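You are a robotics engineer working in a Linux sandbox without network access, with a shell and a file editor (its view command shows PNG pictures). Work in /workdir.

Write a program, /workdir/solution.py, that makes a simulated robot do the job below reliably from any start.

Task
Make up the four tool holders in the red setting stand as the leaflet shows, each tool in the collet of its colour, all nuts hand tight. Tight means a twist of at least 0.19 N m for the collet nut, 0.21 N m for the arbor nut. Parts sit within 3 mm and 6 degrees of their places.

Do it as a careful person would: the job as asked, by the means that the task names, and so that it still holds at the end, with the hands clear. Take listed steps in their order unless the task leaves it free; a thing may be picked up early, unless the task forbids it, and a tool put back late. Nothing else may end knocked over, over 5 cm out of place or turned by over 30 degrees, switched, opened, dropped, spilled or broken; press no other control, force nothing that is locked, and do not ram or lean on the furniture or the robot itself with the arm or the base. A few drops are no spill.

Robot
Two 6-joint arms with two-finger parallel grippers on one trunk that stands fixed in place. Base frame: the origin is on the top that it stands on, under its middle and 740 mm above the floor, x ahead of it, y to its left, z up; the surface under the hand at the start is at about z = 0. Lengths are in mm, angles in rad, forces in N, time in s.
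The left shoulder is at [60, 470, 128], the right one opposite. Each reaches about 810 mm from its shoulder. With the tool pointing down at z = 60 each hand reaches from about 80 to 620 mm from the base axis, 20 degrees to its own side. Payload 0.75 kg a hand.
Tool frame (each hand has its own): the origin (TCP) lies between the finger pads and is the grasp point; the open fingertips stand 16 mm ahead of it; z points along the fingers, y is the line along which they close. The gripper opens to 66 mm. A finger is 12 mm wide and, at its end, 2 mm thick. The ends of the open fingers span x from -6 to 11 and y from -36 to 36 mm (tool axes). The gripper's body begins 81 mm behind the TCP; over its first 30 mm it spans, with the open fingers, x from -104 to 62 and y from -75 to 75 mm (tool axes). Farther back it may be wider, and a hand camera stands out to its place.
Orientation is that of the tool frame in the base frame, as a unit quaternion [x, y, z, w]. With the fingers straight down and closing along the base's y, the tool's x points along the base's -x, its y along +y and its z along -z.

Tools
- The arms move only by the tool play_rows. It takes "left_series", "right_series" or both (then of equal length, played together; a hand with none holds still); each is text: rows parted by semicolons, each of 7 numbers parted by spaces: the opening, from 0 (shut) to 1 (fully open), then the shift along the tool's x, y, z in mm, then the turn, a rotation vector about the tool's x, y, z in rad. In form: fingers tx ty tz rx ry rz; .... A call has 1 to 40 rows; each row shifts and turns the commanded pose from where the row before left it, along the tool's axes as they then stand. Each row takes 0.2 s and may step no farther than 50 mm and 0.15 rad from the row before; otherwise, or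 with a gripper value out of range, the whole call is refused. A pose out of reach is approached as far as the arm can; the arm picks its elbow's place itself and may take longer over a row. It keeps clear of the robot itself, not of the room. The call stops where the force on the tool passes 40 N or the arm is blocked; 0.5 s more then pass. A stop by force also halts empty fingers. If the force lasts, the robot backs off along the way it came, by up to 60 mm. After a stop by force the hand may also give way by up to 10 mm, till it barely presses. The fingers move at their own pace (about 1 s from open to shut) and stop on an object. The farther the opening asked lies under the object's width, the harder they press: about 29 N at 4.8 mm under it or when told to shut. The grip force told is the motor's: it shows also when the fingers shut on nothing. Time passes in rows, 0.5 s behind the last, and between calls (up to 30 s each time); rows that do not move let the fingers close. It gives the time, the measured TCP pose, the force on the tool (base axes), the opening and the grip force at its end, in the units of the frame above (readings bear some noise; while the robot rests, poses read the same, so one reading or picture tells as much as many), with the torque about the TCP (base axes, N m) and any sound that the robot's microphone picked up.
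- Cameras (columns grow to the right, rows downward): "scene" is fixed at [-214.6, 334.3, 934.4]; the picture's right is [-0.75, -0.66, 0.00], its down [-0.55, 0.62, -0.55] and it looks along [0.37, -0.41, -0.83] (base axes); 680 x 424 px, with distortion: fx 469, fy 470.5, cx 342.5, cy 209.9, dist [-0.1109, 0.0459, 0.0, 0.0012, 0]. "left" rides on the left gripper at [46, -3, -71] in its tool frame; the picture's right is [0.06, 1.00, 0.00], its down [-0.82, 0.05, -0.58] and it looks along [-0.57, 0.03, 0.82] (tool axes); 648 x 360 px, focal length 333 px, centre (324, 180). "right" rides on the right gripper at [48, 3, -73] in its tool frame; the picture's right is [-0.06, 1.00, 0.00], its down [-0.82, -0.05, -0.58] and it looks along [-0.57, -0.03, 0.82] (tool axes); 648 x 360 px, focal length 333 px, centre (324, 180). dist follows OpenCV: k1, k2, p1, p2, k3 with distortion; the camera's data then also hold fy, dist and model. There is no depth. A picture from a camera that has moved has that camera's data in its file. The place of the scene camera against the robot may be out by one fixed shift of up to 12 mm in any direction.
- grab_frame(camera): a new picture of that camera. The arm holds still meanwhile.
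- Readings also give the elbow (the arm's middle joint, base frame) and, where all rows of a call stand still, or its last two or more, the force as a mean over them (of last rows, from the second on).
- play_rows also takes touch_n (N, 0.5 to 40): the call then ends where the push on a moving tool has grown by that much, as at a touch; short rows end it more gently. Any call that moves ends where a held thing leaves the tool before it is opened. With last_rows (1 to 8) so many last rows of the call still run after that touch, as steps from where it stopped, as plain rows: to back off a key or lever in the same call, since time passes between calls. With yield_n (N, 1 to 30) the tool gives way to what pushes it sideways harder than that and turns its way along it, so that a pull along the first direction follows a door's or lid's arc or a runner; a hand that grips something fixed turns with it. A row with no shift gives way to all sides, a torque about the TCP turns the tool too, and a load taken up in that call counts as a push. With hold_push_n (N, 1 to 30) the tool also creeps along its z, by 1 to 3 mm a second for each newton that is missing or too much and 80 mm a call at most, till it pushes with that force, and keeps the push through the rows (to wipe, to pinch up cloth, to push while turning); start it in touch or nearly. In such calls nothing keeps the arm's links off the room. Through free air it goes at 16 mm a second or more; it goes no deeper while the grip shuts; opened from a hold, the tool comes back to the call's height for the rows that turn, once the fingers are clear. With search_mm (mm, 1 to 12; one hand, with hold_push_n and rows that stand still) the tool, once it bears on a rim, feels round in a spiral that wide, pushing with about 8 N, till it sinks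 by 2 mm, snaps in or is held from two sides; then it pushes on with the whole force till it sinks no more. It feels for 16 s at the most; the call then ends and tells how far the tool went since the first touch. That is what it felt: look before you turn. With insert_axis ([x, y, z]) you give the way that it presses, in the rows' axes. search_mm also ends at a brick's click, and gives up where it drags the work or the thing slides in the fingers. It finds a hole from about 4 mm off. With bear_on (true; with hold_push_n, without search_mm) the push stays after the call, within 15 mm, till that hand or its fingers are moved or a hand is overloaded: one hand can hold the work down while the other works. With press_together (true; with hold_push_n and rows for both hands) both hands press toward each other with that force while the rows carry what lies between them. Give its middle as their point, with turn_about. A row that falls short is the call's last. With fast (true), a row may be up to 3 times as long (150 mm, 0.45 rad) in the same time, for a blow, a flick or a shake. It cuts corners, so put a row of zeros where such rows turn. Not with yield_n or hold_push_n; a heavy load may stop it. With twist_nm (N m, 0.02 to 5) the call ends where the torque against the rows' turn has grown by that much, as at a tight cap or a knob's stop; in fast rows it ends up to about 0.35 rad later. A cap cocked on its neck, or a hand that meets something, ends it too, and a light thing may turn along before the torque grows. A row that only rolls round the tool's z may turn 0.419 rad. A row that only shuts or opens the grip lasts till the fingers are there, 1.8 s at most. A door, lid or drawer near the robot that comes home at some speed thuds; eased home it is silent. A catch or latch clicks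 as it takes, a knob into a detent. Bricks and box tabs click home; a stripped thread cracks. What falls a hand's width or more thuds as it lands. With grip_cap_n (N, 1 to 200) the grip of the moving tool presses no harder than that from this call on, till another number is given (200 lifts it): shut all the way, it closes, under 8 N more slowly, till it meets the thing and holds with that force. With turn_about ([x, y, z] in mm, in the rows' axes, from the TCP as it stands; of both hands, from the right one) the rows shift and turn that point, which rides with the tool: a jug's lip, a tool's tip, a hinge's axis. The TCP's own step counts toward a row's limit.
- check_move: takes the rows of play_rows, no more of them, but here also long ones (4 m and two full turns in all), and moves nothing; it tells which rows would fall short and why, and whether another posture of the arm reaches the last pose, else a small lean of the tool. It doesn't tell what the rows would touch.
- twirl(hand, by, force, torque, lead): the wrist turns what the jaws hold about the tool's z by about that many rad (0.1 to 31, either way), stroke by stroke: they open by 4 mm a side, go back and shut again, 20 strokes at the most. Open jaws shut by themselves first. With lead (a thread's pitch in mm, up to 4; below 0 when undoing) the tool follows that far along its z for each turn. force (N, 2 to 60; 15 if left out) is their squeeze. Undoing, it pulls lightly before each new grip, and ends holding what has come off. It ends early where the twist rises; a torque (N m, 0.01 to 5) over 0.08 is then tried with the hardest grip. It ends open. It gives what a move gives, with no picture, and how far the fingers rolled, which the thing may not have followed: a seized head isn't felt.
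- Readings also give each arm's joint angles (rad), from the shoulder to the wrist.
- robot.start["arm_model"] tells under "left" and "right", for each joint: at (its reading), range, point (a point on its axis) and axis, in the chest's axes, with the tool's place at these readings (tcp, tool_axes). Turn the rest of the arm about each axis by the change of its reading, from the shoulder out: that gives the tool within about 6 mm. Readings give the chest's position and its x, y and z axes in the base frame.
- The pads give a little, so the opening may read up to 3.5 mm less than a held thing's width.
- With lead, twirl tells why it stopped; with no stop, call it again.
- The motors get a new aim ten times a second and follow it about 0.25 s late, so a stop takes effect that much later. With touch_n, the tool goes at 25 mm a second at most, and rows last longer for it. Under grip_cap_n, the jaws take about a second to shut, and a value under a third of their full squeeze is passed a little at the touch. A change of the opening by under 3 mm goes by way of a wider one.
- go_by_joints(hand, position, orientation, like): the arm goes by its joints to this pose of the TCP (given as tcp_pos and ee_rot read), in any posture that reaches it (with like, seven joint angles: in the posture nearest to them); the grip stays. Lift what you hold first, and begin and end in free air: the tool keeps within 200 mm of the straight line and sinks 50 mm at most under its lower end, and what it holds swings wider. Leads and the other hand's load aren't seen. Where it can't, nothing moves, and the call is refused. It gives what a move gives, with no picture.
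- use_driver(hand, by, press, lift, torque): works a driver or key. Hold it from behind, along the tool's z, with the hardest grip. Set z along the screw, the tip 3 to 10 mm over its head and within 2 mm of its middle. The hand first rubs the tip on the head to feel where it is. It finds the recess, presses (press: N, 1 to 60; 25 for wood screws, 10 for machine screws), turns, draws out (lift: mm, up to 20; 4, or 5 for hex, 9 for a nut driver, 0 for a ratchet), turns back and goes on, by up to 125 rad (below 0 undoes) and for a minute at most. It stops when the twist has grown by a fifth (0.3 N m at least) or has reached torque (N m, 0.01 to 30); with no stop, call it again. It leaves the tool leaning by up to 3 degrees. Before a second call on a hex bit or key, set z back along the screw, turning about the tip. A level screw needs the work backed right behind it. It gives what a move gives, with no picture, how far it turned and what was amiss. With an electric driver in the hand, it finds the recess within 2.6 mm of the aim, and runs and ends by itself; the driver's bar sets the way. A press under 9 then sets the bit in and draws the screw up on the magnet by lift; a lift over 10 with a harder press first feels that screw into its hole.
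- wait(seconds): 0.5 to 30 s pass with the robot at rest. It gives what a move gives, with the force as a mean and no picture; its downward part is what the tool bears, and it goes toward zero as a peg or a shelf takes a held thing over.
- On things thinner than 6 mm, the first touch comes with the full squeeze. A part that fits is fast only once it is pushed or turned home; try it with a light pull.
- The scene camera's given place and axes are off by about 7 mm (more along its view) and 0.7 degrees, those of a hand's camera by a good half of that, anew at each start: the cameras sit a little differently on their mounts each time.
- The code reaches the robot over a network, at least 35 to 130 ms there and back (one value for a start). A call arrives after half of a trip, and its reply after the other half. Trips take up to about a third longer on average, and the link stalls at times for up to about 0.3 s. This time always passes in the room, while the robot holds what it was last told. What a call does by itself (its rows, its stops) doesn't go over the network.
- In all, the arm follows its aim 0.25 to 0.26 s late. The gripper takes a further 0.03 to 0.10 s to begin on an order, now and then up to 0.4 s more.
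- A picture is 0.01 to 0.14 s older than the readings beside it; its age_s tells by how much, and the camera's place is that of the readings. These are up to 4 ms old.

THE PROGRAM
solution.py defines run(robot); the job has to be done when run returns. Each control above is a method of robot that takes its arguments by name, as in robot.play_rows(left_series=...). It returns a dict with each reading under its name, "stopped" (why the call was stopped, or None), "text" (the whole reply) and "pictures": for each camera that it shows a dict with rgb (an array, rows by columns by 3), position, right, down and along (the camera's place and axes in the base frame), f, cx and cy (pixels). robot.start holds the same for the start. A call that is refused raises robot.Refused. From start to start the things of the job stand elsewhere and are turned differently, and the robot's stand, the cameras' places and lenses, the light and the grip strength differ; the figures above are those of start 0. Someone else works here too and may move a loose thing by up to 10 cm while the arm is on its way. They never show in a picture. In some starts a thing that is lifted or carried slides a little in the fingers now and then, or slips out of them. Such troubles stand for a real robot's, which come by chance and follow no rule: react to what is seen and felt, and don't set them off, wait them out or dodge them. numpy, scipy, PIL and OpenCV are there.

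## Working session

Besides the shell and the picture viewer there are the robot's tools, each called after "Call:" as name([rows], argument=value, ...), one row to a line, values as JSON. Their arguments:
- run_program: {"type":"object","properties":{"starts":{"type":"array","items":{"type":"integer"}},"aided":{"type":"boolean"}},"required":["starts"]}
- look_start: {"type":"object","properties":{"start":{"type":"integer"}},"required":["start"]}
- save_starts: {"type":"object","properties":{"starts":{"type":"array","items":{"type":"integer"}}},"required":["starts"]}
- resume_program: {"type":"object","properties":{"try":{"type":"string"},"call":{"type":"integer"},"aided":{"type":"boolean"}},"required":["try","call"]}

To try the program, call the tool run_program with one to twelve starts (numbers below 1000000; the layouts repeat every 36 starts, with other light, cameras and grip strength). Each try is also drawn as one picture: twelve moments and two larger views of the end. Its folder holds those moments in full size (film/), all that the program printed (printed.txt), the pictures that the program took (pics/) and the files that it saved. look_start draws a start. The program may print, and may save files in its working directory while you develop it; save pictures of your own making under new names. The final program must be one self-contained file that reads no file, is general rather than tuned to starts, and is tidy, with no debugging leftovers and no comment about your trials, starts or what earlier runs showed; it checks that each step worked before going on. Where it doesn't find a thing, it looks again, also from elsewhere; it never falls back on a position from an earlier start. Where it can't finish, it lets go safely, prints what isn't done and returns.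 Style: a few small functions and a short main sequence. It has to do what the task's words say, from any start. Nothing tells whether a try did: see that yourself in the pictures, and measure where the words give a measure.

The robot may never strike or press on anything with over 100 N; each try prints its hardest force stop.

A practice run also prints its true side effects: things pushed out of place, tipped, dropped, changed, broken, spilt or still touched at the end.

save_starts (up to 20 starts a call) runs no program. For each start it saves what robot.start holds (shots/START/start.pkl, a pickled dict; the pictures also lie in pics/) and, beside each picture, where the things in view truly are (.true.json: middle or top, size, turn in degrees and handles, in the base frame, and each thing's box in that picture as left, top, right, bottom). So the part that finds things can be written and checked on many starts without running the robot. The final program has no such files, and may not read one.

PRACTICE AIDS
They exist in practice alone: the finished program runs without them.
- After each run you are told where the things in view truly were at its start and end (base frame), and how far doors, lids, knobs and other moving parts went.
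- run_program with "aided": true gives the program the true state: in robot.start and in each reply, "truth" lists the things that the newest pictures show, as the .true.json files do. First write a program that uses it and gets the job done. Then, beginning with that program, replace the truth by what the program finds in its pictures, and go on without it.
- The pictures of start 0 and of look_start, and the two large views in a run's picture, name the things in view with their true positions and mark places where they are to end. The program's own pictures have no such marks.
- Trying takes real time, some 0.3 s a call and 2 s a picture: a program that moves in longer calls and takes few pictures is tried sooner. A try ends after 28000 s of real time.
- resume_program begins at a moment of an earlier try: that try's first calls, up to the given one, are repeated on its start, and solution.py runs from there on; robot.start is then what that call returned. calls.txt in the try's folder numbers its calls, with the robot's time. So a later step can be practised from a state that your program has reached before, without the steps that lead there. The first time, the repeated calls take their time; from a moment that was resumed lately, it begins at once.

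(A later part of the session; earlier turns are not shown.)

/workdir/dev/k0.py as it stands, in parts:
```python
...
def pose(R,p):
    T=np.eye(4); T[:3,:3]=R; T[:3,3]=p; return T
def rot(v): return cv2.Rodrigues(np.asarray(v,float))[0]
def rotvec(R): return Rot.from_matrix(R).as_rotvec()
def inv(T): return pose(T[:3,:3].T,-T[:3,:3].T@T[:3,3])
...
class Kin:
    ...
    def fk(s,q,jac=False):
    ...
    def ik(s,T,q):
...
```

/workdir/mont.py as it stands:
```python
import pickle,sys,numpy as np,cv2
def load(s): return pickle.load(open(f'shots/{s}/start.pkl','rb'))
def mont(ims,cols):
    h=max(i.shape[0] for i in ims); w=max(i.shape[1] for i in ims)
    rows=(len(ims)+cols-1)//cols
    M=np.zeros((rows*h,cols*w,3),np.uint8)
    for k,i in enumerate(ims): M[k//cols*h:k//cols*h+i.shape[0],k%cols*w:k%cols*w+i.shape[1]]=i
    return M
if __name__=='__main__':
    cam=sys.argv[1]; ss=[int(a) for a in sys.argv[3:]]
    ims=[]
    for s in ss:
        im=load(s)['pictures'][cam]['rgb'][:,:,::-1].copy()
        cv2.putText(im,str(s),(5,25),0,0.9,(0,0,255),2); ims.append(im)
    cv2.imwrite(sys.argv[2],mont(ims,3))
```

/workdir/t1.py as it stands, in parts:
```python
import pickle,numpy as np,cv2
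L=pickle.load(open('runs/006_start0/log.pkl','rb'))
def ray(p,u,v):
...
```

```bash
cd /workdir; cat > dev/v0.py <<'E'
import numpy as np, cv2, pickle
from k0 import *
F=332.6; C0=np.array([324.,180.])-0.5
def campose(p):
    R=Rot.from_matrix(np.array([p['right'],p['down'],p['along']]).T).as_matrix(); return pose(R,p['position'])
def proj(C,X):
    P=(np.asarray(X,float)-C[:3,3])@C[:3,:3]; return P[...,:2]/np.maximum(P[...,2:],1)*F+C0
def samp(img,uv):
    uv=uv.astype(np.float32); return cv2.remap(img,uv[...,0],uv[...,1],cv2.INTER_LINEAR,borderMode=cv2.BORDER_REPLICATE)
def finger_mask(rgbs):
    g=np.percentile(np.array([r.max(2) for r in rgbs]),85,axis=0)
    m=(g<115).astype(np.uint8); m=cv2.morphologyEx(m,cv2.MORPH_CLOSE,np.ones((5,5)))
    return cv2.dilate(m,np.ones((7,7)))
def redness(rgb):
    f=rgb.astype(np.float32); return (f[...,0]-np.maximum(f[...,1],f[...,2]))/(f[...,0]+25)
def search(ch,uv,n,k,sign):
    s=np.arange(-k-1,k+1.01,0.5); t=np.c_[-n[:,1],n[:,0]]
    P=sum(samp(ch,uv[:,None]+s[None,:,None]*n[:,None]+a*t[:,None]) for a in(-1,0,1))/3
    G=(P[:,2:]-P[:,:-2])*sign[:,None] if P.ndim==2 else np.linalg.norm(P[:,2:]-P[:,:-2],axis=2)
    s=s[1:-1]; Gw=G*np.exp(-0.5*(s/k)**2)
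    i=np.clip(Gw.argmax(1),1,len(s)-2); a=np.arange(len(i)); g0,g1,g2=G[a,i-1],G[a,i],G[a,i+1]
    off=s[i]+0.5*np.clip(0.5*(g0-g2)/np.minimum(g0-2*g1+g2,-1e-6),-1,1)
    return off,g1
E
cat > t2.py <<'E'
import sys; sys.path.insert(0,'dev')
from v0 import *
from mont import mont
from scipy.optimize import least_squares
from scipy.sparse import lil_matrix
run=sys.argv[1]; L=pickle.load(open(f'runs/{run}/log.pkl','rb'))
FM={s:finger_mask([l['pic']['rgb'] for l in L if l['side']==s]) for s in('left','right')}
# geometry: x,y,yaw,pitch,Ro,Ri,H,h0,cham
g=np.array([float(a) for a in sys.argv[2].split(',')]+[78,25,16.3,84,12,1])
def pots(g): return [g[:2]+(i-1.5)*g[3]*np.array([-np.sin(g[2]),np.cos(g[2])]) for i in range(4)]
def pts(g,spec):
    # spec rows: pot, kind, angle, frac
    c=np.array(pots(g))[spec[:,0].astype(int)]; k=spec[:,1]; a=spec[:,2]
    r=np.select([k==0,k==1,k==2,k==3,k==4],[g[4],g[5],g[4],g[4],g[4]-g[8]]); z=np.select([k==0,k==1,k==2,k==3,k==4],[g[6]-g[8],g[6],g[7],g[7]+(g[6]-g[7])*spec[:,3],g[6]])
    X=np.c_[c+r[:,None]*np.c_[np.cos(a),np.sin(a)],z]
    T=np.where((k==3)[:,None],[0,0,1.],np.c_[-np.sin(a),np.cos(a),0*a]); N=np.c_[np.cos(a),np.sin(a),0*a]
    return X,T,N
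def hull(g,C,c):
    a=np.linspace(0,6.28,30); X=np.vstack([np.c_[c+g[4]*np.c_[np.cos(a),np.sin(a)],z+0*a] for z in(g[6],g[7])])
    return cv2.convexHull(np.clip(proj(C,X),-3000,3000).astype(np.float32))
def coarse(g,C,l):
    M=np.zeros((480,768),np.float32)
    for c in pots(g):
        if (np.r_[c,50]-C[:3,3])@C[:3,2]>60: cv2.fillConvexPoly(M,(hull(g,C,c)+60).astype(np.int32),1)
    red=((redness(l['pic']['rgb'])>0.3)*2.-1).astype(np.float32)*(1-FM[l['side']])
    f=l['pic']['rgb'].astype(float); red[(f[...,1]>f[...,2]*1.25+12)]=-1
    S=cv2.matchTemplate(M,red.astype(np.float32),cv2.TM_CCORR); y,x=np.unravel_index(S.argmax(),S.shape)
    return C@pose(rot([(60-y)/F,-(60-x)/F,0]),[0,0,0]),S.max()
def measure(g,C,l,k):
    O=C[:3,3]; S=[]
    for i,c in enumerate(pots(g)):
        d=O[:2]-c; a0=np.arctan2(d[1],d[0]); D=np.linalg.norm(d); w=np.arccos(min(1,g[4]/D))
        for a in np.linspace(0,2*np.pi,48,endpoint=False):
            da=abs((a-a0+np.pi)%(2*np.pi)-np.pi); key=abs(np.cos(a-g[2]))<0.55
            if da>w+0.1 and not key: S.append((i,0,a,0))
            if not key and k<7: S.append((i,1,a,0))
            if da<w-0.1 and not key and k<3: S.append((i,4,a,0))
            if da<w-0.1: S.append((i,2,a,0))
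        if D>g[4]*1.8:
            for f in np.linspace(0.1,0.85,8): S+=[(i,3,a0+w,f),(i,3,a0-w,f)]
    S=np.array(S); X,T,N=pts(g,S); uv=proj(C,X); t=proj(C,X+T*0.1)-uv; t/=np.linalg.norm(t,axis=1)[:,None]+1e-9
    n=np.c_[t[:,1],-t[:,0]]; n*=np.sign(((proj(C,X+N*0.1)-uv)*n).sum(1))[:,None]
    ok=(uv>4).all(1)&(uv<[643,355]).all(1)&((X-O)@C[:3,2]>30)
    for s in(-k,0,k): ok&=samp(FM[l['side']],(uv+s*n)[None])[0]==0
    for i,c in enumerate(pots(g)):
        if (np.r_[c,50]-O)@C[:3,2]<60: continue
        h=hull(g,C,c)
        for j in np.where(ok&(S[:,0]!=i))[0]:
            if cv2.pointPolygonTest(h,tuple(map(float,uv[j])),True)>-k-1 and (S[j,1] not in(1,4) or np.linalg.norm(c-O[:2])<np.linalg.norm(X[j,:2]-O[:2])): ok[j]=False
    S,uv,n=S[ok],uv[ok],n[ok]
    if len(S)<10: return None
    rgb=l['pic']['rgb'].astype(np.float32)
    o1,g1=search(rgb[...,0]-rgb[...,1],uv,n,k,-np.ones(len(S))); o2,g2=search(rgb[...,0].copy(),uv,n,k,np.where(S[:,1]==1,1,-1))
    inner=(S[:,1]==1)|(S[:,1]==4); off=np.where(inner,o2,o1); ok=np.where(inner,g2,g1)>10
    return S[ok],(uv+off[:,None]*n)[ok],n[ok]
def upd(C,d): return C@pose(rot(d[:3]),d[3:])
def res(g,C,m): return ((proj(C,pts(g,m[0])[0])-m[1])*m[2]).sum(1)
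Cr=[campose(l['pic']) for l in L]; Cs=[]; use=[]
for i,l in enumerate(L):
    C,s=coarse(g,Cr[i],l); Cs.append(C)
    if s>6000: use.append(i)
PW=np.r_[[1/0.05]*3,[1/10]*3]
def prior(C,i): D=inv(Cr[i])@C; return np.r_[rotvec(D[:3,:3]),D[:3,3]]*PW
for it,k in enumerate([14,10,7,5,4,3,2.5,2,2]):
    M={i:measure(g,Cs[i],L[i],k) for i in use}; M={i:m for i,m in M.items() if m is not None and len(m[0])>25}
    for rep in range(3):
        n=len(g)+6*len(M); H=np.zeros((n,n)); b=np.zeros(n)
        for j,(i,m) in enumerate(M.items()):
            f=lambda d:np.r_[res(g+d[:9],upd(Cs[i],d[9:]),m),prior(upd(Cs[i],d[9:]),i)]
            r=f(np.zeros(15)); J=np.array([(f(np.eye(15)[a]*1e-5)-r)/1e-5 for a in range(15)]).T
            w=1/(1+(r/(k*0.25))**2)/max(0.5,k*0.3)**2; w[-6:]=1
            ix=np.r_[0:9,9+6*j:15+6*j]; H[np.ix_(ix,ix)]+=J.T@(J*w[:,None]); b[ix]-=J.T@(w*r)
        H[3:9,3:9]+=np.eye(6)*(1000 if it<1 else 1); d=np.linalg.solve(H,b); g=g+d[:9]
        for j,i in enumerate(M): Cs[i]=upd(Cs[i],d[9+6*j:15+6*j])
    print(k,len(M),np.round(g,2),np.round(np.median(np.abs(np.concatenate([res(g,Cs[i],m) for i,m in M.items()]))),3))
ims=[];out={}
for j,(i,m) in enumerate(M.items()):
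    r=res(g,Cs[i],m); Hi=H[9+6*j:15+6*j,9+6*j:15+6*j]; sd=np.sqrt(np.diag(np.linalg.inv(Hi)))
    out[i]=(Cs[i],Hi,np.mean(np.abs(r)<0.7),m)
    im=L[i]['pic']['rgb'][...,::-1].copy()
    for u,e in zip(proj(Cs[i],pts(g,m[0])[0]),r): cv2.circle(im,tuple(np.round(u).astype(int)),1,(0,255,0) if abs(e)<0.7 else (255,0,0),-1)
    cv2.putText(im,'%d %.2f sd%.2f'%(i,out[i][2],np.degrees(sd[:3].max())),(5,25),0,0.8,(0,0,255),2); ims.append(im)
cv2.imwrite('tmp/a.png',mont(ims[::5][:9],3)); pickle.dump((g,out),open(f'tmp/{run}.pkl','wb'))
print([round(o[2],2) for o in out.values()])
E
time python3 t2.py 007_start0 292,25,0.04
```

```text
14 50 [2.8729e+02 2.5200e+01 1.0000e-02 7.8140e+01 2.4820e+01 1.6300e+01
 8.3970e+01 1.2040e+01 1.0300e+00] 0.709
10 50 [2.9441e+02 2.4700e+01 1.0000e-02 8.2700e+01 2.5910e+01 1.6300e+01
 8.4190e+01 1.4540e+01 8.6000e-01] 0.223
7 50 [2.947e+02 2.471e+01 2.000e-02 8.254e+01 2.587e+01 1.630e+01 8.463e+01
 1.546e+01 4.700e-01] 0.167
5 50 [2.9484e+02 2.4400e+01 2.0000e-02 8.2440e+01 2.5850e+01 1.6560e+01
 8.5320e+01 1.6050e+01 8.1000e-01] 0.145
4 50 [2.9475e+02 2.4390e+01 2.0000e-02 8.2310e+01 2.5820e+01 1.6530e+01
 8.5760e+01 1.6630e+01 8.2000e-01] 0.133
3 50 [2.9471e+02 2.4380e+01 2.0000e-02 8.2220e+01 2.5790e+01 1.6520e+01
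 8.6120e+01 1.7100e+01 8.4000e-01] 0.13
2.5 50 [2.9468e+02 2.4410e+01 2.0000e-02 8.2120e+01 2.5750e+01 1.6510e+01
 8.6320e+01 1.7520e+01 5.7000e-01] 0.154
2 50 [2.9464e+02 2.4390e+01 2.0000e-02 8.2060e+01 2.5730e+01 1.6490e+01
 8.6550e+01 1.7810e+01 5.8000e-01] 0.145
2 50 [2.9461e+02 2.4380e+01 2.0000e-02 8.2000e+01 2.5720e+01 1.6480e+01
 8.6730e+01 1.8040e+01 5.8000e-01] 0.145
[np.float64(0.97), np.float64(0.93), np.float64(0.97), np.float64(0.99), np.float64(0.95), np.float64(0.99), np.float64(0.98), np.float64(0.94), np.float64(0.96), np.float64(0.86), np.float64(0.96), np.float64(1.0), np.float64(0.97), np.float64(0.96), np.float64(0.97), np.float64(0.99), np.float64(0.98), np.float64(0.98), np.float64(0.98), np.float64(1.0), np.float64(0.99), np.float64(0.99), np.float64(0.99), np.float64(0.96), np.float64(0.92), np.float64(0.93), np.float64(0.95), np.float64(0.93), np.float64(0.98), np.float64(0.98), np.float64(0.96), np.float64(0.92), np.float64(0.91), np.float64(0.92), np.float64(0.98), np.float64(0.97), np.float64(0.99), np.float64(0.92), np.float64(0.96), np.float64(0.98), np.float64(0.9), np.float64(0.93), np.float64(0.92), np.float64(0.93), np.float64(0.94), np.float64(0.96), np.float64(0.91), np.float64(0.89), np.float64(0.9), np.float64(0.91)]
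real	0m7.080s
user	0m7.031s
sys	0m0.172s
```

View /workdir/tmp/a.png

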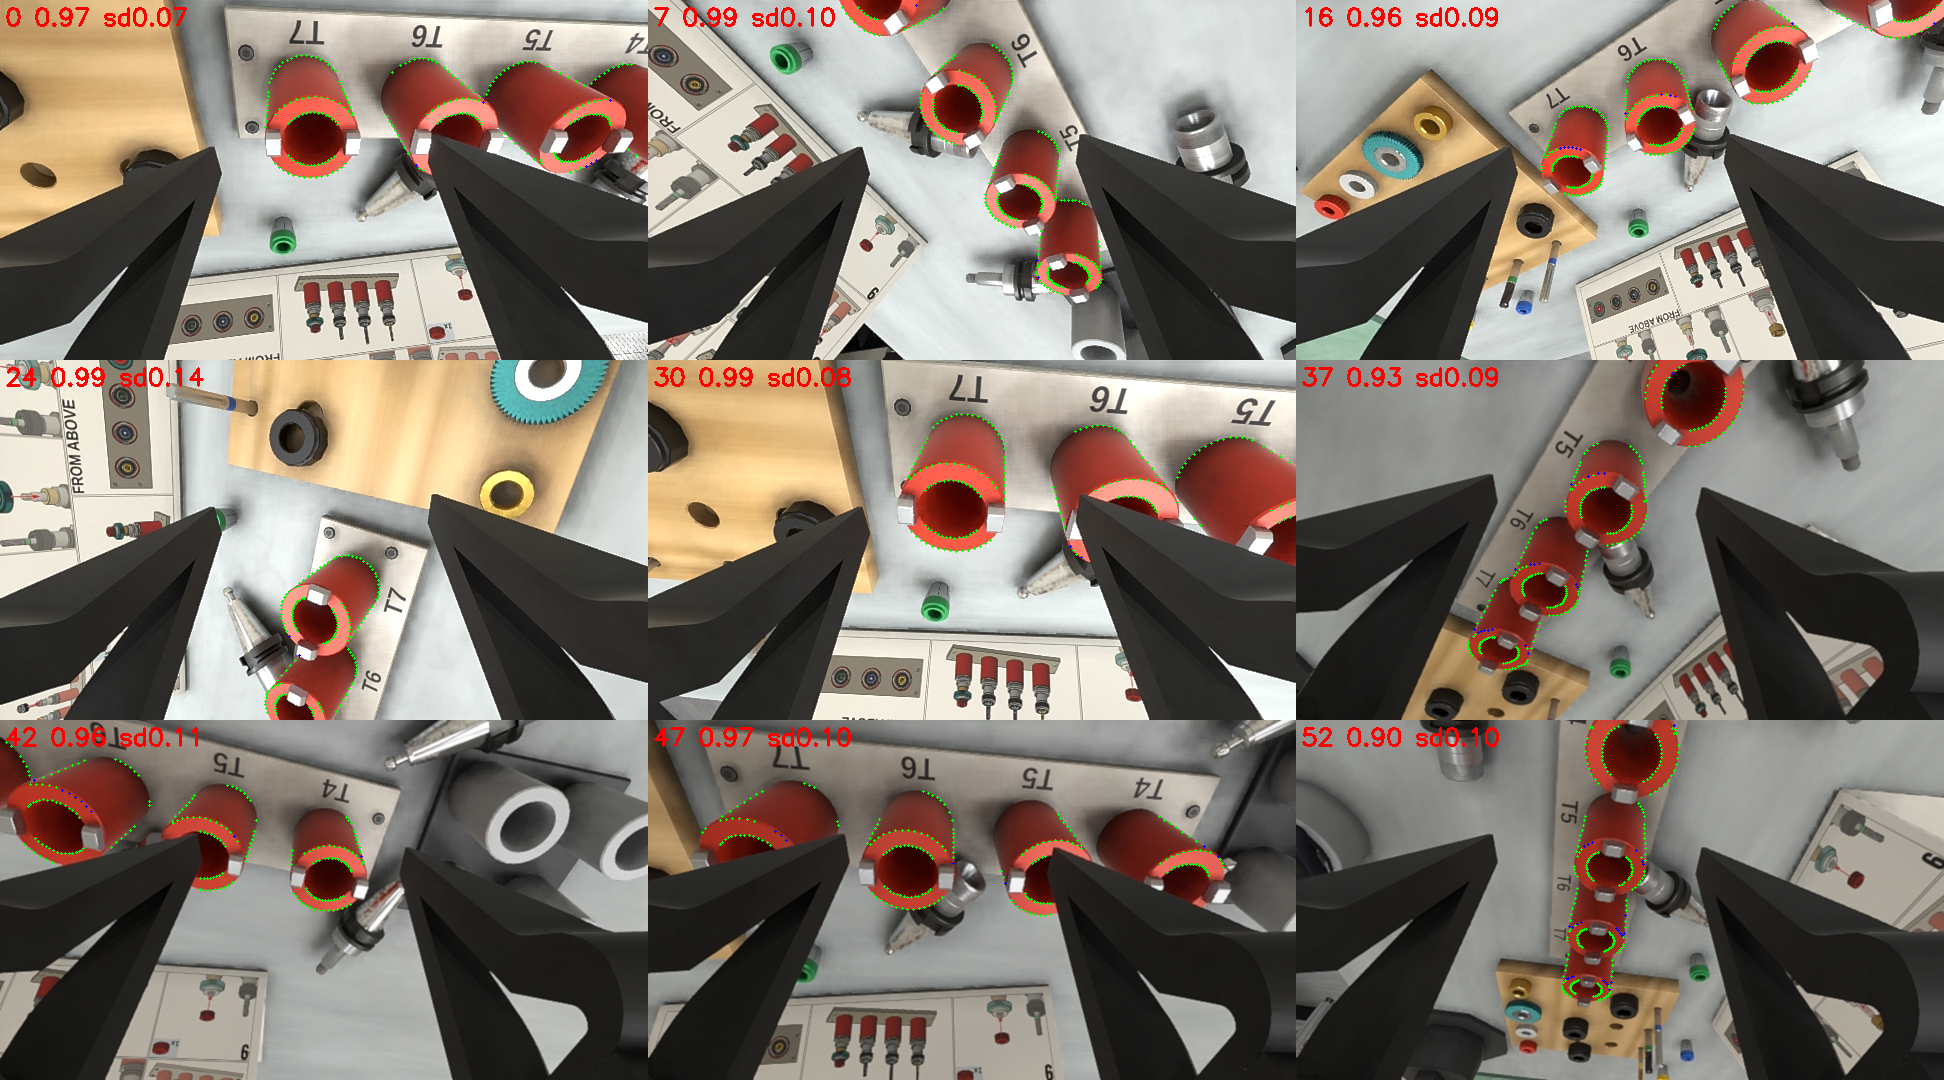

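```bash
cd /workdir; sed -i 's/^print(\[round.*$/print(np.round([o[2] for o in out.values()],2))/; s/+\[78,25,16.3,84,12,1\]/+[80,25.1,16.08,79,12,0.7]/; s/H\[3:9,3:9\]+=np.eye(6)\*(1000 if it<1 else 1)/H[3:9,3:9]+=np.eye(6)*(1000 if it<1 else 1); H[3,3]+=1e9; H[6,6]+=1e9/; s/    print(k,len(M)/    if it==8: print(k,len(M)/' t2.py; sed -i '2i import numpy as np; np.set_printoptions(suppress=True,linewidth=200)' t2.py; python3 t2.py 007_start0 292,25,0.02; python3 t2.py 007_start12 295,-190,0.0
cat > t3.py <<'E'
import sys; sys.path.insert(0,'dev')
from v0 import *
np.set_printoptions(suppress=True,linewidth=200,precision=2)
from scipy.optimize import least_squares
def data(run,side):
    L=pickle.load(open(f'runs/{run}/log.pkl','rb')); g,out=pickle.load(open(f'tmp/{run}.pkl','rb'))
    st=pickle.load(open('shots/%d/start.pkl'%(int(run.split('start')[1])%36),'rb')); K=Kin(st,side)
    X=[inv(l['T'])@campose(l['pic']) for l in L if l['side']==side]
    X0=pose(Rot.from_matrix([x[:3,:3] for x in X]).mean().as_matrix(),np.median([x[:3,3] for x in X],0))
    D=[]
    for i,(C,H,good,m) in out.items():
        l=L[i]
        if l['side']!=side or good<0.8: continue
        q,_=K.ik(campose(l['pic'])@inv(X0),l['q'])
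        D.append(dict(i=i,C=C,H=H,q=q,qc=l['qc'],sd=np.sqrt(np.diag(np.linalg.inv(H)))))
    return K,X0,[d for d in D if d['sd'][:3].max()<0.005]
def gravity(K,q):
    T=np.eye(4); A=[];P=[]
    for a,p,d in zip(K.ax,K.pt,q-K.at):
        A.append(T[:3,:3]@a); P.append(T[:3,:3]@p+T[:3,3]); R=rot(a*d); T=T@pose(R,p-R@p)
    T=T@K.T0
    ms=[(0.8,(P[1]+P[2])/2,1),(0.7,(P[2]+P[4])/2,2),(0.9,T[:3,3]+T[:3,:3]@[-10,0,-120],5)]
    return np.array([sum(A[j]@np.cross(c-P[j],[0,0,-9.81e-3*m]) for m,c,k in ms if k>=j) for j in range(6)])
if __name__=='__main__':
  for run in sys.argv[1:]:
    for side in('right','left'):
        K,X0,D=data(run,side)
        if len(D)<8: continue
        for d in D: d['tau']=gravity(K,d['q']); d['dir']=np.sign(d['qc']-d['q'])
        for model in range(4):
            def errs(p):
                W=pose(rot([0,0,p[3]]),p[:3]); X=X0@pose(rot(p[4:7]),p[7:10]); E=[]
                for d in D:
                    q=d['q']+p[10:16]+(model>=1)*p[16:22]*d['tau']+(model>=2)*p[22:28]*np.tanh(d['tau']/0.05)+(model>=3)*p[28:34]*d['dir']
                    e=inv(W@d['C'])@K.fk(q)@X; E.append(np.r_[np.degrees(rotvec(e[:3,:3])),e[:3,3]])
                return np.array(E)
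            pr=np.r_[20,20,20,.1,[.01]*3,[4]*3,[.05]*6,[.02]*6,[.02]*6,[.02]*6]
            s=least_squares(lambda p:np.r_[(errs(p)/[.2,.2,.2,1,1,1]).ravel(),p/pr],np.zeros(34),x_scale=pr)
            p=s.x; E=errs(p)
            print(run,side,len(D),'model',model,'rms',E.std(0),'W',p[:3],'X',np.degrees(p[4:7]),p[7:10])
            print('    off',np.degrees(p[10:16]),'flex',np.degrees(p[16:22]),'gsign',np.degrees(p[22:28]),'dir',np.degrees(p[28:34]))
E
python3 t3.py 007_start0 007_start12
```

```text
2 50 [293.06  24.28   0.02  80.    25.09  16.08  79.    11.98   0.57] 0.147
[0.97 0.93 0.97 0.98 0.95 0.99 0.98 0.94 0.96 0.86 0.96 1.   0.97 0.96 0.97 0.99 0.99 0.98 0.98 0.99 1.   1.   0.98 0.96 0.93 0.93 0.95 0.93 0.97 0.98 0.96 0.92 0.91 0.92 0.98 0.97 0.98 0.91 0.96
 0.98 0.9  0.93 0.92 0.93 0.94 0.96 0.91 0.89 0.9  0.91]
2 44 [ 288.16 -168.41   -0.02   80.     25.07   16.17   79.     11.87    0.6 ] 0.12
[0.98 0.94 0.97 0.99 0.96 0.99 0.96 0.99 0.96 0.95 0.95 0.99 0.91 0.95 0.96 0.99 0.97 0.95 0.94 0.99 0.96 0.99 1.   0.97 0.97 0.99 0.95 0.66 0.94 0.99 0.95 0.47 0.95 0.96 0.45 0.9  1.   0.98 0.93
 0.95 0.92 0.91 0.87 0.62]
007_start0 right 24 model 0 rms [0.1  0.13 0.12 1.77 2.21 2.65] W [ 4.06  1.27 10.83] X [ 0.15 -0.2   0.03] [ 0.52 -7.56  8.02]
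    off [ 0.96  0.58 -1.3  -4.06  1.73  3.86] flex [0. 0. 0. 0. 0. 0.] gsign [0. 0. 0. 0. 0. 0.] dir [0. 0. 0. 0. 0. 0.]
007_start0 right 24 model 1 rms [0.15 0.16 0.1  1.86 2.18 2.2 ] W [4.19 3.37 9.74] X [ 0.16 -0.23  0.02] [ 0.78 -6.99  7.  ]
    off [ 1.02  1.83  1.47 -4.05  1.46  3.97] flex [-0.   -0.13 -0.79 -0.53  0.04  0.39] gsign [0. 0. 0. 0. 0. 0.] dir [0. 0. 0. 0. 0. 0.]
007_start0 right 24 model 2 rms [0.13 0.19 0.1  1.78 2.11 2.1 ] W [ 4.15  3.26 11.18] X [ 0.16 -0.3  -0.03] [ 0.59 -6.73  6.49]
    off [ 1.02  1.62  2.04 -4.    1.45  3.96] flex [-0.   -0.14 -1.07  0.4  -1.1   0.02] gsign [-0.    0.26  0.33 -0.15  0.41  0.35] dir [0. 0. 0. 0. 0. 0.]
007_start0 right 24 model 3 rms [0.14 0.17 0.12 1.7  2.02 2.11] W [ 4.14  3.6  10.85] X [ 0.13 -0.32 -0.04] [ 0.59 -6.89  7.02]
    off [ 1.04  1.42  2.02 -3.98  1.34  4.02] flex [ 0.   -0.14 -1.06  0.18 -0.52  0.03] gsign [ 0.    0.23  0.32 -0.13  0.44  0.44] dir [ 0.07 -0.23  0.03 -0.01  0.16  0.03]
007_start0 left 26 model 0 rms [0.12 0.1  0.13 2.1  1.61 2.22] W [-0.71 14.1   8.81] X [ 0.18 -0.17 -0.35] [ 7.72 -2.7   2.2 ]
    off [-0.57  0.04 -1.    0.29  2.45  1.51] flex [0. 0. 0. 0. 0. 0.] gsign [0. 0. 0. 0. 0. 0.] dir [0. 0. 0. 0. 0. 0.]
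007_start0 left 26 model 1 rms [0.12 0.14 0.11 2.01 1.35 1.86] W [-0.22 11.43  8.52] X [ 0.18 -0.16 -0.34] [ 7.49 -1.02 -0.61]
    off [-0.46  1.79  1.62  0.3   2.02  1.51] flex [-0.   -0.19 -0.75 -0.38 -0.94  0.21] gsign [0. 0. 0. 0. 0. 0.] dir [0. 0. 0. 0. 0. 0.]
007_start0 left 26 model 2 rms [0.12 0.14 0.11 1.99 1.35 1.87] W [-0.21 11.49  8.89] X [ 0.22 -0.18 -0.35] [ 7.46 -0.99 -0.81]
    off [-0.46  1.54  1.45  0.27  2.07  1.51] flex [ 0.   -0.19 -0.77 -0.24 -0.47  0.02] gsign [ 0.    0.25  0.23 -0.03 -0.11  0.15] dir [0. 0. 0. 0. 0. 0.]
007_start0 left 26 model 3 rms [0.14 0.13 0.12 1.97 1.34 1.87] W [-0.18 11.25  8.63] X [ 0.22 -0.19 -0.35] [ 7.41 -0.96 -0.87]
    off [-0.45  1.39  1.49  0.26  2.01  1.51] flex [-0.   -0.19 -0.78 -0.12 -0.4   0.02] gsign [ 0.    0.22  0.24 -0.05 -0.13  0.14] dir [-0.02 -0.22  0.03  0.01  0.05 -0.01]
007_start12 right 29 model 0 rms [0.14 0.23 0.23 3.98 3.41 2.9 ] W [ 3.08 -8.7  14.7 ] X [-0.04 -0.07 -0.11] [-0.5   0.51 12.77]
    off [ 0.02 -0.56 -1.03 -0.15  1.68 -1.58] flex [0. 0. 0. 0. 0. 0.] gsign [0. 0. 0. 0. 0. 0.] dir [0. 0. 0. 0. 0. 0.]
007_start12 right 29 model 1 rms [0.14 0.24 0.22 3.96 3.42 2.86] W [ 3.04 -8.79 15.31] X [-0.03 -0.06 -0.11] [-0.51  0.6  12.57]
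    off [ 0.02 -0.65 -0.22 -0.15  1.72 -1.56] flex [-0.    0.01 -0.22 -0.17  0.49  1.77] gsign [0. 0. 0. 0. 0. 0.] dir [0. 0. 0. 0. 0. 0.]
007_start12 right 29 model 2 rms [0.17 0.27 0.21 3.84 3.36 2.84] W [ 2.98 -9.14 18.06] X [-0.05 -0.07 -0.12] [-0.52  1.02 11.95]
    off [ 0.   -0.64 -0.39 -0.16  2.06 -1.6 ] flex [ 0.    0.01 -0.25 -0.54 -0.37  0.14] gsign [ 0.   -0.1  -0.06  0.05  0.19  1.1 ] dir [0. 0. 0. 0. 0. 0.]
007_start12 right 29 model 3 rms [0.16 0.27 0.21 3.79 3.37 2.81] W [ 2.99 -9.09 17.9 ] X [-0.04 -0.07 -0.12] [-0.53  0.94 12.13]
    off [ 0.01 -0.52 -1.   -0.13  2.06 -1.59] flex [-0.    0.01 -0.07 -0.61 -0.41  0.15] gsign [-0.   -0.08 -0.16 -0.    0.19  1.13] dir [ 0.02  0.11 -0.07 -0.09  0.02 -0.03]
007_start12 left 9 model 0 rms [0.15 0.07 0.09 1.24 1.43 2.47] W [-3.14  1.11  9.1 ] X [ 0.2  -0.38 -0.43] [ 1.    2.63 16.59]
    off [-0.29 -0.51  0.32  2.3   0.32  2.99] flex [0. 0. 0. 0. 0. 0.] gsign [0. 0. 0. 0. 0. 0.] dir [0. 0. 0. 0. 0. 0.]
007_start12 left 9 model 1 rms [0.07 0.13 0.08 1.2  1.06 1.65] W [-2.9  -2.62  5.75] X [ 0.13 -0.31 -0.37] [ 0.36  2.58 16.  ]
    off [-0.18  2.3   4.22  2.37  0.05  3.05] flex [-0.   -0.28 -1.21 -0.73 -0.63  0.15] gsign [0. 0. 0. 0. 0. 0.] dir [0. 0. 0. 0. 0. 0.]
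007_start12 left 9 model 2 rms [0.06 0.12 0.08 1.22 1.05 1.65] W [-2.93 -2.51  6.71] X [ 0.21 -0.36 -0.4 ] [ 0.28  2.68 15.43]
    off [-0.18  2.    3.55  2.32  0.13  3.09] flex [-0.   -0.29 -1.19 -0.47  0.21  0.02] gsign [-0.    0.32  0.57 -0.07 -0.22  0.3 ] dir [0. 0. 0. 0. 0. 0.]
007_start12 left 9 model 3 rms [0.08 0.12 0.07 1.3  1.07 1.49] W [-2.94 -2.89  7.15] X [ 0.28 -0.39 -0.43] [ 0.07  3.05 14.92]
    off [-0.16  1.76  2.07  2.27  0.1   3.16] flex [ 0.   -0.3  -0.66 -0.43  0.21  0.02] gsign [-0.    0.28  0.33 -0.09 -0.33  0.33] dir [-0.02 -0.28  0.14 -0.01  0.1  -0.01]
```

```bash
cd /workdir; cat > t4.py <<'E'
from t3 import *
for run in sys.argv[1:]:
    for side in('right','left'):
        K,X0,D=data(run,side)
        if len(D)<8: continue
        for d in D: d['tau']=gravity(K,d['q']); d['dir']=np.sign(d['qc']-d['q'])
        for model in range(4):
            def errs(p):
                W=pose(rot([0,0,p[3]]),p[:3]); X=X0@pose(rot(p[4:7]),p[7:10]); E=[]
                for d in D:
                    q=d['q']+p[10:16]+(model>=1)*p[16:22]*d['tau']+(model>=2)*p[22:28]*np.tanh(d['tau']/0.05)+(model>=3)*p[28:34]*d['dir']
                    C=d['C'].copy(); C[:3,3]+=(C[:3,3]-[290,0,79])*p[34]
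                    e=inv(W@C)@K.fk(q)@X; E.append(np.r_[np.degrees(rotvec(e[:3,:3])),e[:3,3]])
                return np.array(E)
            pr=np.r_[20,20,20,.1,[.01]*3,[4]*3,[.05]*6,[.02]*6,[.02]*6,[.02]*6,0.1]
            s=least_squares(lambda p:np.r_[(errs(p)/[.1,.1,.1,.5,.5,.5]).ravel(),p/pr],np.zeros(35),x_scale=pr,loss='soft_l1',f_scale=2)
            p=s.x; E=errs(p)
            print(run,side,len(D),'model',model,'rms',E.std(0),'W',p[:3],'X',np.degrees(p[4:7]),p[7:10],'pitch %.2f'%(80*(1+p[34])))
            print('    off',np.degrees(p[10:16]),'flex',np.degrees(p[16:22]),*(['gsign',np.degrees(p[22:28])] if model>1 else []),*(['dir',np.degrees(p[28:34])] if model>2 else []))
E
python3 t4.py 007_start0 007_start12
```

```text
007_start0 right 24 model 0 rms [0.08 0.06 0.04 0.36 0.36 0.27] W [3.33 5.77 5.61] X [ 0.18 -0.18  0.02] [ 0.65 -6.83 -4.7 ] pitch 84.95
    off [ 0.99  0.52 -0.21 -4.09  0.7   4.19] flex [-0.  0.  0.  0.  0.  0.]
007_start0 right 24 model 1 rms [0.07 0.06 0.04 0.36 0.36 0.27] W [3.31 5.6  5.53] X [ 0.18 -0.18  0.02] [ 0.63 -6.96 -4.53] pitch 84.98
    off [ 0.99  0.41  0.01 -4.09  0.69  4.19] flex [ 0.    0.01 -0.05  0.17  0.39 -0.29]
007_start0 right 24 model 2 rms [0.07 0.06 0.04 0.35 0.35 0.28] W [3.32 5.66 5.26] X [ 0.19 -0.18  0.03] [ 0.63 -7.01 -4.53] pitch 85.01
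    off [ 0.99  0.35 -0.04 -4.09  0.67  4.2 ] flex [-0.    0.01 -0.03  0.27  0.49 -0.01] gsign [-0.    0.06 -0.01 -0.01 -0.03 -0.08]
007_start0 right 24 model 3 rms [0.07 0.06 0.04 0.33 0.35 0.28] W [3.31 5.72 5.29] X [ 0.19 -0.18  0.03] [ 0.64 -7.04 -4.41] pitch 84.98
    off [ 0.99  0.31 -0.03 -4.09  0.68  4.22] flex [ 0.    0.01 -0.03  0.21  0.54 -0.01] gsign [ 0.    0.05 -0.01 -0.02 -0.04 -0.06] dir [ 0.01 -0.05  0.   -0.02  0.01 -0.  ]
007_start0 left 26 model 0 rms [0.1  0.08 0.05 0.4  0.45 0.22] W [-0.74  7.8   4.57] X [ 0.21 -0.21 -0.36] [  7.94   0.14 -12.13] pitch 84.87
    off [-0.44  0.19 -0.08  0.23  1.39  1.62] flex [-0.  0.  0.  0.  0.  0.]
007_start0 left 26 model 1 rms [0.09 0.08 0.05 0.41 0.43 0.21] W [-0.67  7.57  4.38] X [ 0.21 -0.21 -0.36] [  7.92   0.2  -12.11] pitch 84.81
    off [-0.43  0.35 -0.2   0.23  1.35  1.61] flex [ 0.   -0.01  0.02 -0.16 -0.03 -0.5 ]
007_start0 left 26 model 2 rms [0.09 0.08 0.06 0.41 0.42 0.21] W [-0.67  7.47  4.06] X [ 0.19 -0.2  -0.35] [  7.92   0.18 -12.05] pitch 84.83
    off [-0.43  0.32 -0.21  0.24  1.31  1.61] flex [-0.   -0.01  0.04 -0.27 -0.22 -0.01] gsign [ 0.    0.05 -0.03  0.02  0.04 -0.12]
007_start0 left 26 model 3 rms [0.09 0.07 0.06 0.41 0.42 0.21] W [-0.67  7.46  4.04] X [ 0.19 -0.21 -0.36] [  7.89   0.2  -12.1 ] pitch 84.82
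    off [-0.43  0.28 -0.11  0.24  1.29  1.61] flex [ 0.   -0.02  0.01 -0.3  -0.08  0.  ] gsign [ 0.    0.05 -0.02  0.03  0.02 -0.13] dir [-0.   -0.05 -0.   -0.01  0.02 -0.02]
007_start12 right 29 model 0 rms [0.1  0.08 0.05 0.32 0.42 0.29] W [3.11 2.99 4.75] X [ 0.02 -0.06 -0.12] [0.42 2.05 0.33] pitch 84.95
    off [ 0.25  0.15  0.01 -0.23 -0.14 -1.53] flex [0. 0. 0. 0. 0. 0.]
007_start12 right 29 model 1 rms [0.1  0.08 0.04 0.32 0.44 0.28] W [3.1  2.97 4.62] X [ 0.01 -0.05 -0.12] [0.43 1.97 0.45] pitch 84.96
    off [ 0.24  0.11 -0.61 -0.23 -0.12 -1.53] flex [-0.    0.01  0.17  0.18 -0.21  0.36]
007_start12 right 29 model 2 rms [0.1  0.08 0.04 0.31 0.44 0.28] W [3.09 2.95 4.78] X [ 0.02 -0.05 -0.12] [0.43 1.98 0.41] pitch 84.96
    off [ 0.24  0.08 -0.55 -0.23 -0.1  -1.53] flex [-0.    0.01  0.17  0.24 -0.07  0.02] gsign [-0.    0.01 -0.09 -0.01 -0.03  0.08]
007_start12 right 29 model 3 rms [0.1  0.06 0.04 0.33 0.44 0.27] W [3.08 2.96 4.8 ] X [ 0.02 -0.05 -0.12] [0.43 1.97 0.38] pitch 84.96
    off [ 0.24  0.05 -0.42 -0.22 -0.12 -1.52] flex [-0.    0.01  0.14  0.24  0.07  0.03] gsign [-0.    0.01 -0.07 -0.04 -0.03  0.08] dir [-0.   -0.01  0.01 -0.04  0.02 -0.02]
007_start12 left 9 model 0 rms [0.14 0.08 0.07 0.58 0.59 0.14] W [-3.2  -2.89  3.84] X [ 0.22 -0.43 -0.45] [0.29 2.72 6.56] pitch 84.62
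    off [-0.2  -0.07  0.11  2.23  0.08  3.12] flex [0. 0. 0. 0. 0. 0.]
007_start12 left 9 model 1 rms [0.12 0.07 0.05 0.58 0.54 0.19] W [-3.12 -3.46  4.09] X [ 0.22 -0.47 -0.48] [0.27 3.07 5.87] pitch 84.68
    off [-0.17  0.1  -1.    2.22  0.1   3.16] flex [ 0.   -0.    0.27 -0.7   0.12  0.27]
007_start12 left 9 model 2 rms [0.12 0.07 0.04 0.55 0.56 0.18] W [-3.14 -3.43  4.61] X [ 0.2  -0.46 -0.48] [0.3  3.15 5.68] pitch 84.73
    off [-0.17  0.04 -1.04  2.22  0.18  3.19] flex [ 0.    0.    0.31 -0.9  -0.14  0.01] gsign [ 0.    0.01 -0.16  0.04  0.04  0.19]
007_start12 left 9 model 3 rms [0.11 0.07 0.04 0.57 0.58 0.18] W [-3.14 -3.39  4.65] X [ 0.21 -0.45 -0.47] [0.36 3.14 5.62] pitch 84.75
    off [-0.17  0.04 -0.73  2.24  0.17  3.19] flex [ 0.    0.    0.2  -0.94 -0.16  0.01] gsign [ 0.    0.01 -0.12  0.03  0.06  0.19] dir [ 0.   -0.01 -0.02 -0.03 -0.01  0.  ]
```

```bash
cd /workdir
cat > t5.py <<'E'
from t3 import *
# joint calibration of both arms with stand, saved for offline measuring
def calib(run):
    A={s:data(run,s) for s in('right','left')}
    def errs(p,side,k):
        K,X0,D=A[side]; W=pose(rot([0,0,p[3]]),p[:3]); a=p[4+12*k:16+12*k]; X=X0@pose(rot(a[:3]),a[3:6]); E=[]
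        for d in D:
            C=d['C'].copy(); C[:3,3]+=(C[:3,3]-[290,0,79])*(85/80-1)
            e=inv(W@C)@K.fk(d['q']+a[6:])@X; E.append(np.r_[np.degrees(rotvec(e[:3,:3])),e[:3,3]])
        return np.array(E)
    pr=np.r_[20,20,20,.1,[*[.007]*3,*[6]*3,*[.04]*6]*2]
    s=least_squares(lambda p:np.r_[np.concatenate([(errs(p,sd,k)/[.08,.08,.05,.4,.4,.3]).ravel() for k,sd in enumerate(A)]),p/pr],np.zeros(28),x_scale=pr,loss='soft_l1',f_scale=2)
    p=s.x; out={}
    print(p[:4],np.sqrt(np.diag(np.linalg.inv(s.jac.T@s.jac)))[:4])
    for k,sd in enumerate(A):
        a=p[4+12*k:16+12*k]; K,X0,D=A[sd]; out[sd]=(K,X0,X0@pose(rot(a[:3]),a[3:6]),a[6:]); print(sd,errs(p,sd,k).std(0),np.degrees(a[:3]),a[3:6],np.degrees(a[6:]),out[sd][2][:3,3])
    return out
if __name__=='__main__':
    for r in('007_start0','007_start12'): pickle.dump(calib(r),open(f'tmp/cal_{r}.pkl','wb'))
    for r in('007_start0','007_start12'):
      cal=pickle.load(open(f'tmp/cal_{r}.pkl','rb'))
      for sd in cal:
        X=cal[sd][2]
        print(r,sd,[proj(X,p).round(1).tolist() for p in([6,33,16],[6,-33,16],[-6,33,16],[-6,-33,16])])
      L=pickle.load(open(f'runs/{r}/log.pkl','rb')); ims=[]
      for sd in cal:
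        g=np.median([l['pic']['rgb'] for l in L if l['side']==sd],axis=0); g=(255*(g/255)**0.6).astype(np.uint8)[...,::-1]
        g=cv2.resize(g[90:230,150:490],None,fx=3,fy=3,interpolation=cv2.INTER_CUBIC)
        for p in([6,33,16],[6,-33,16],[-6,33,16],[-6,-33,16],[6,33,0],[6,-33,0]):
            u=(proj(cal[sd][2],p)-[150,90]+.5)*3-.5; cv2.circle(g,tuple(np.round(u).astype(int)),2,(0,0,255),-1)
        ims.append(g)
      cv2.imwrite(f'tmp/f_{r}.png',np.hstack(ims))
    cv2.imwrite('tmp/a.png',np.vstack([cv2.imread(f'tmp/f_{r}.png') for r in('007_start0','007_start12')]))
E
python3 t5.py
```

```text
[-1.69  6.48  4.47 -0.01] [0.28 0.25 0.46 0.  ]
right [0.08 0.06 0.05 0.41 0.43 0.27] [ 0.18 -0.17 -0.01] [ 0.89 -6.95 -4.46] [ 1.64  0.68 -0.3  -4.07  0.64  4.32] [ 55.43   3.89 -73.2 ]
left [0.1  0.08 0.04 0.43 0.51 0.27] [ 0.22 -0.25 -0.28] [  7.83   0.31 -12.53] [-0.27  0.29 -0.18  0.24  1.36  1.85] [ 53.51   3.64 -81.64]
[3.87 2.8  5.75 0.02] [0.6  0.23 0.5  0.  ]
right [0.1  0.09 0.05 0.33 0.43 0.3 ] [ 0.01 -0.07 -0.11] [ 0.39  2.27 -0.26] [ 0.12  0.13 -0.05 -0.22 -0.05 -1.6 ] [ 45.53   3.43 -75.06]
left [0.17 0.14 0.08 0.89 0.78 0.49] [ 0.16 -0.46 -0.41] [1.47 2.65 5.02] [-1.24 -0.5   0.52  2.21  0.21  2.33] [ 41.98  -1.76 -70.71]
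007_start0 right [[431.0, 139.7], [215.2, 151.0], [426.4, 172.7], [224.2, 182.6]]
007_start0 left [[406.8, 132.0], [201.9, 120.0], [399.7, 163.2], [207.1, 152.5]]
007_start12 right [[434.2, 104.9], [209.1, 117.3], [429.1, 141.5], [218.8, 152.3]]
007_start12 left [[443.1, 113.6], [204.2, 99.0], [432.4, 150.9], [210.1, 138.1]]
```

View /workdir/tmp/a.png

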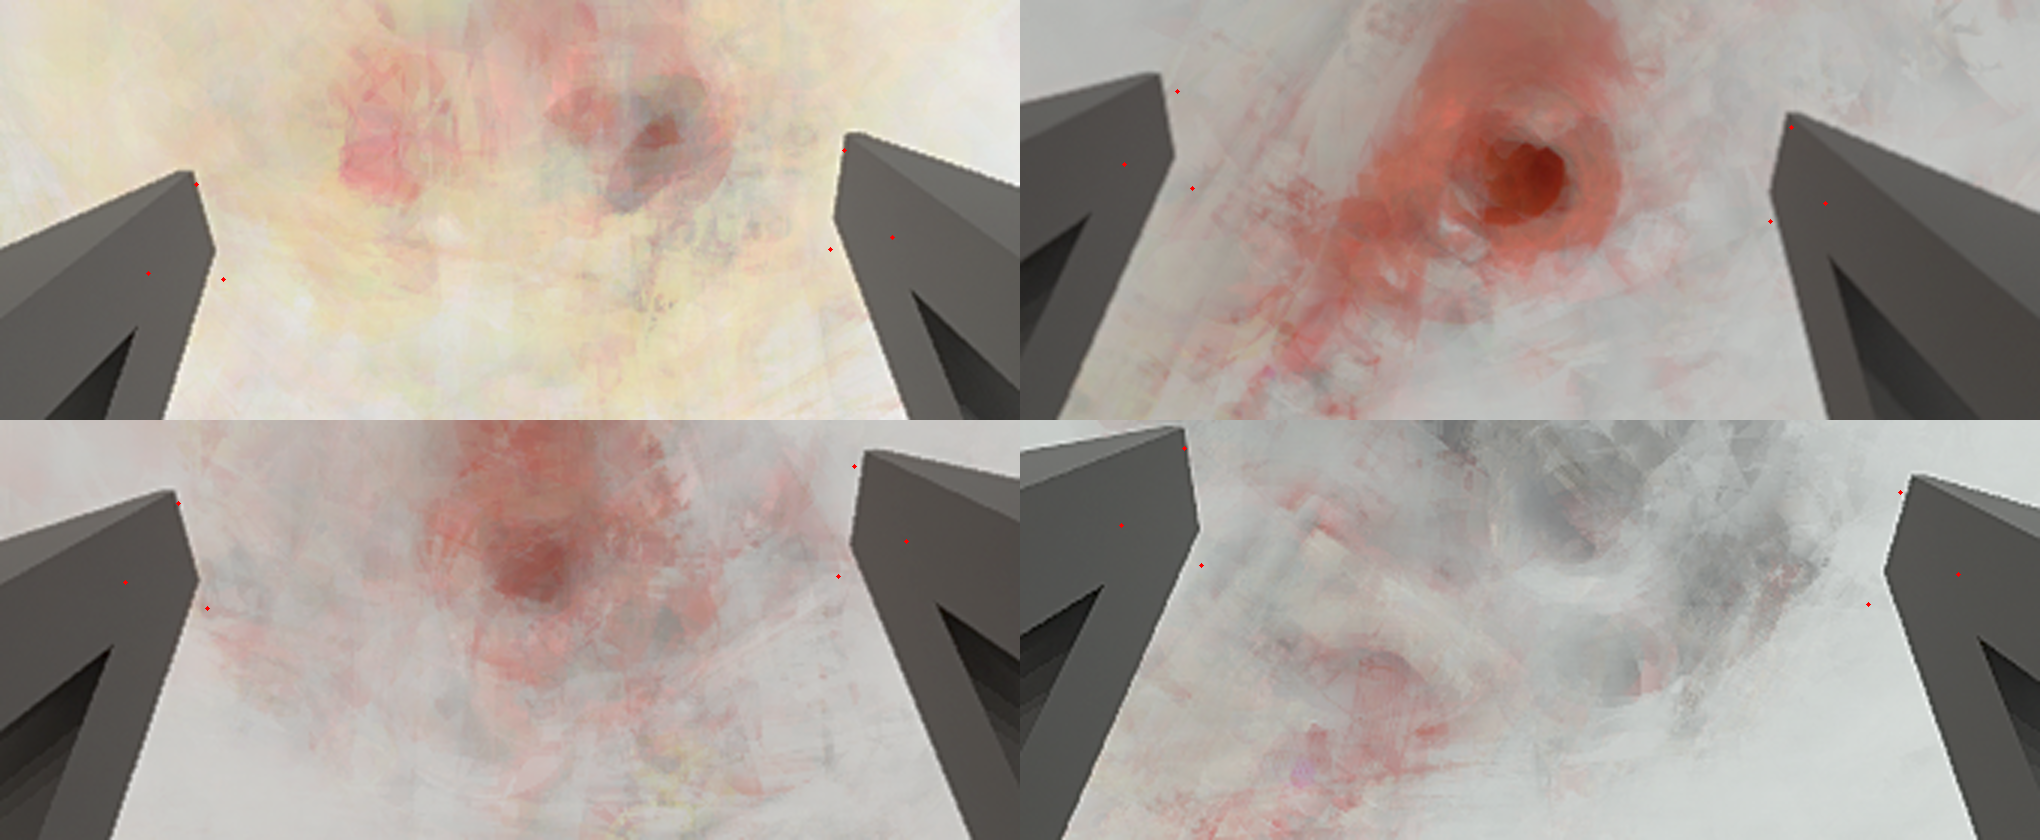

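```bash
cd /workdir; cat > rect.py <<'E'
import sys; sys.path.insert(0,'dev')
from v0 import *
from mont import mont
cal=pickle.load(open('tmp/cal_007_start0.pkl','rb'))
def cam(l):
    K,X0,X,dq=cal[l['side']]; q,_=K.ik(campose(l['pic'])@inv(X0),l['q']); return K.fk(q+dq)@X
def rect(l,c,a,ur,vr,s=8,plane=None,gam=0.8):
    C=cam(l); c=np.array(c,float); a=np.array(a,float); a/=np.linalg.norm(a)
    b=np.cross(a,C[:3,3]-c) if plane is None else np.array(plane,float); b/=np.linalg.norm(b)
    u,v=np.meshgrid(np.arange(ur[0],ur[1],1/s),np.arange(vr[0],vr[1],1/s))
    uv=proj(C,c+u[...,None]*a+v[...,None]*b).astype(np.float32)
    im=cv2.remap(l['pic']['rgb'],uv[...,0],uv[...,1],cv2.INTER_CUBIC)[...,::-1]; im=(255*(im/255)**gam).astype(np.uint8).copy()
    for x in range(-200,200,5):
        X=int((x-ur[0])*s); Y=int((x-vr[0])*s)
        if x%10==0: cv2.putText(im,str(x),(X+2,20),0,0.4,(255,0,255),1); cv2.putText(im,str(x),(8,Y-2),0,0.4,(255,0,255),1)
        for y in range(-200,200,5): cv2.circle(im,(X,int((y-vr[0])*s)),1 if x%10 or y%10 else 2,(255,0,255),-1)
    d=C[:3,3]-c; print('view angle from axis %.0f dist %.0f'%(np.degrees(np.arccos(d@a/np.linalg.norm(d))),np.linalg.norm(d)))
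    return im
if __name__=='__main__':
    L=pickle.load(open('runs/006_start0/log.pkl','rb'))
    y=np.radians(-111+90)
    ims=[rect(L[19],[167,158,22],[0,1,0],(-70,70),(-30,30),7),rect(L[20],[185,236,22],[np.cos(np.radians(129)),np.sin(np.radians(129)),0],(-70,70),(-30,30),7),
         rect(L[22],[373,217,23],[np.cos(y),np.sin(y),0],(-80,80),(-30,30),6),rect(L[21],[373,217,23],[np.cos(y),np.sin(y),0],(-80,80),(-30,30),6)]
    cv2.imwrite('tmp/a.png',mont(ims,2))
E
python3 rect.py
```

```text
view angle from axis 89 dist 186
view angle from axis 90 dist 187
view angle from axis 89 dist 203
view angle from axis 90 dist 204
```

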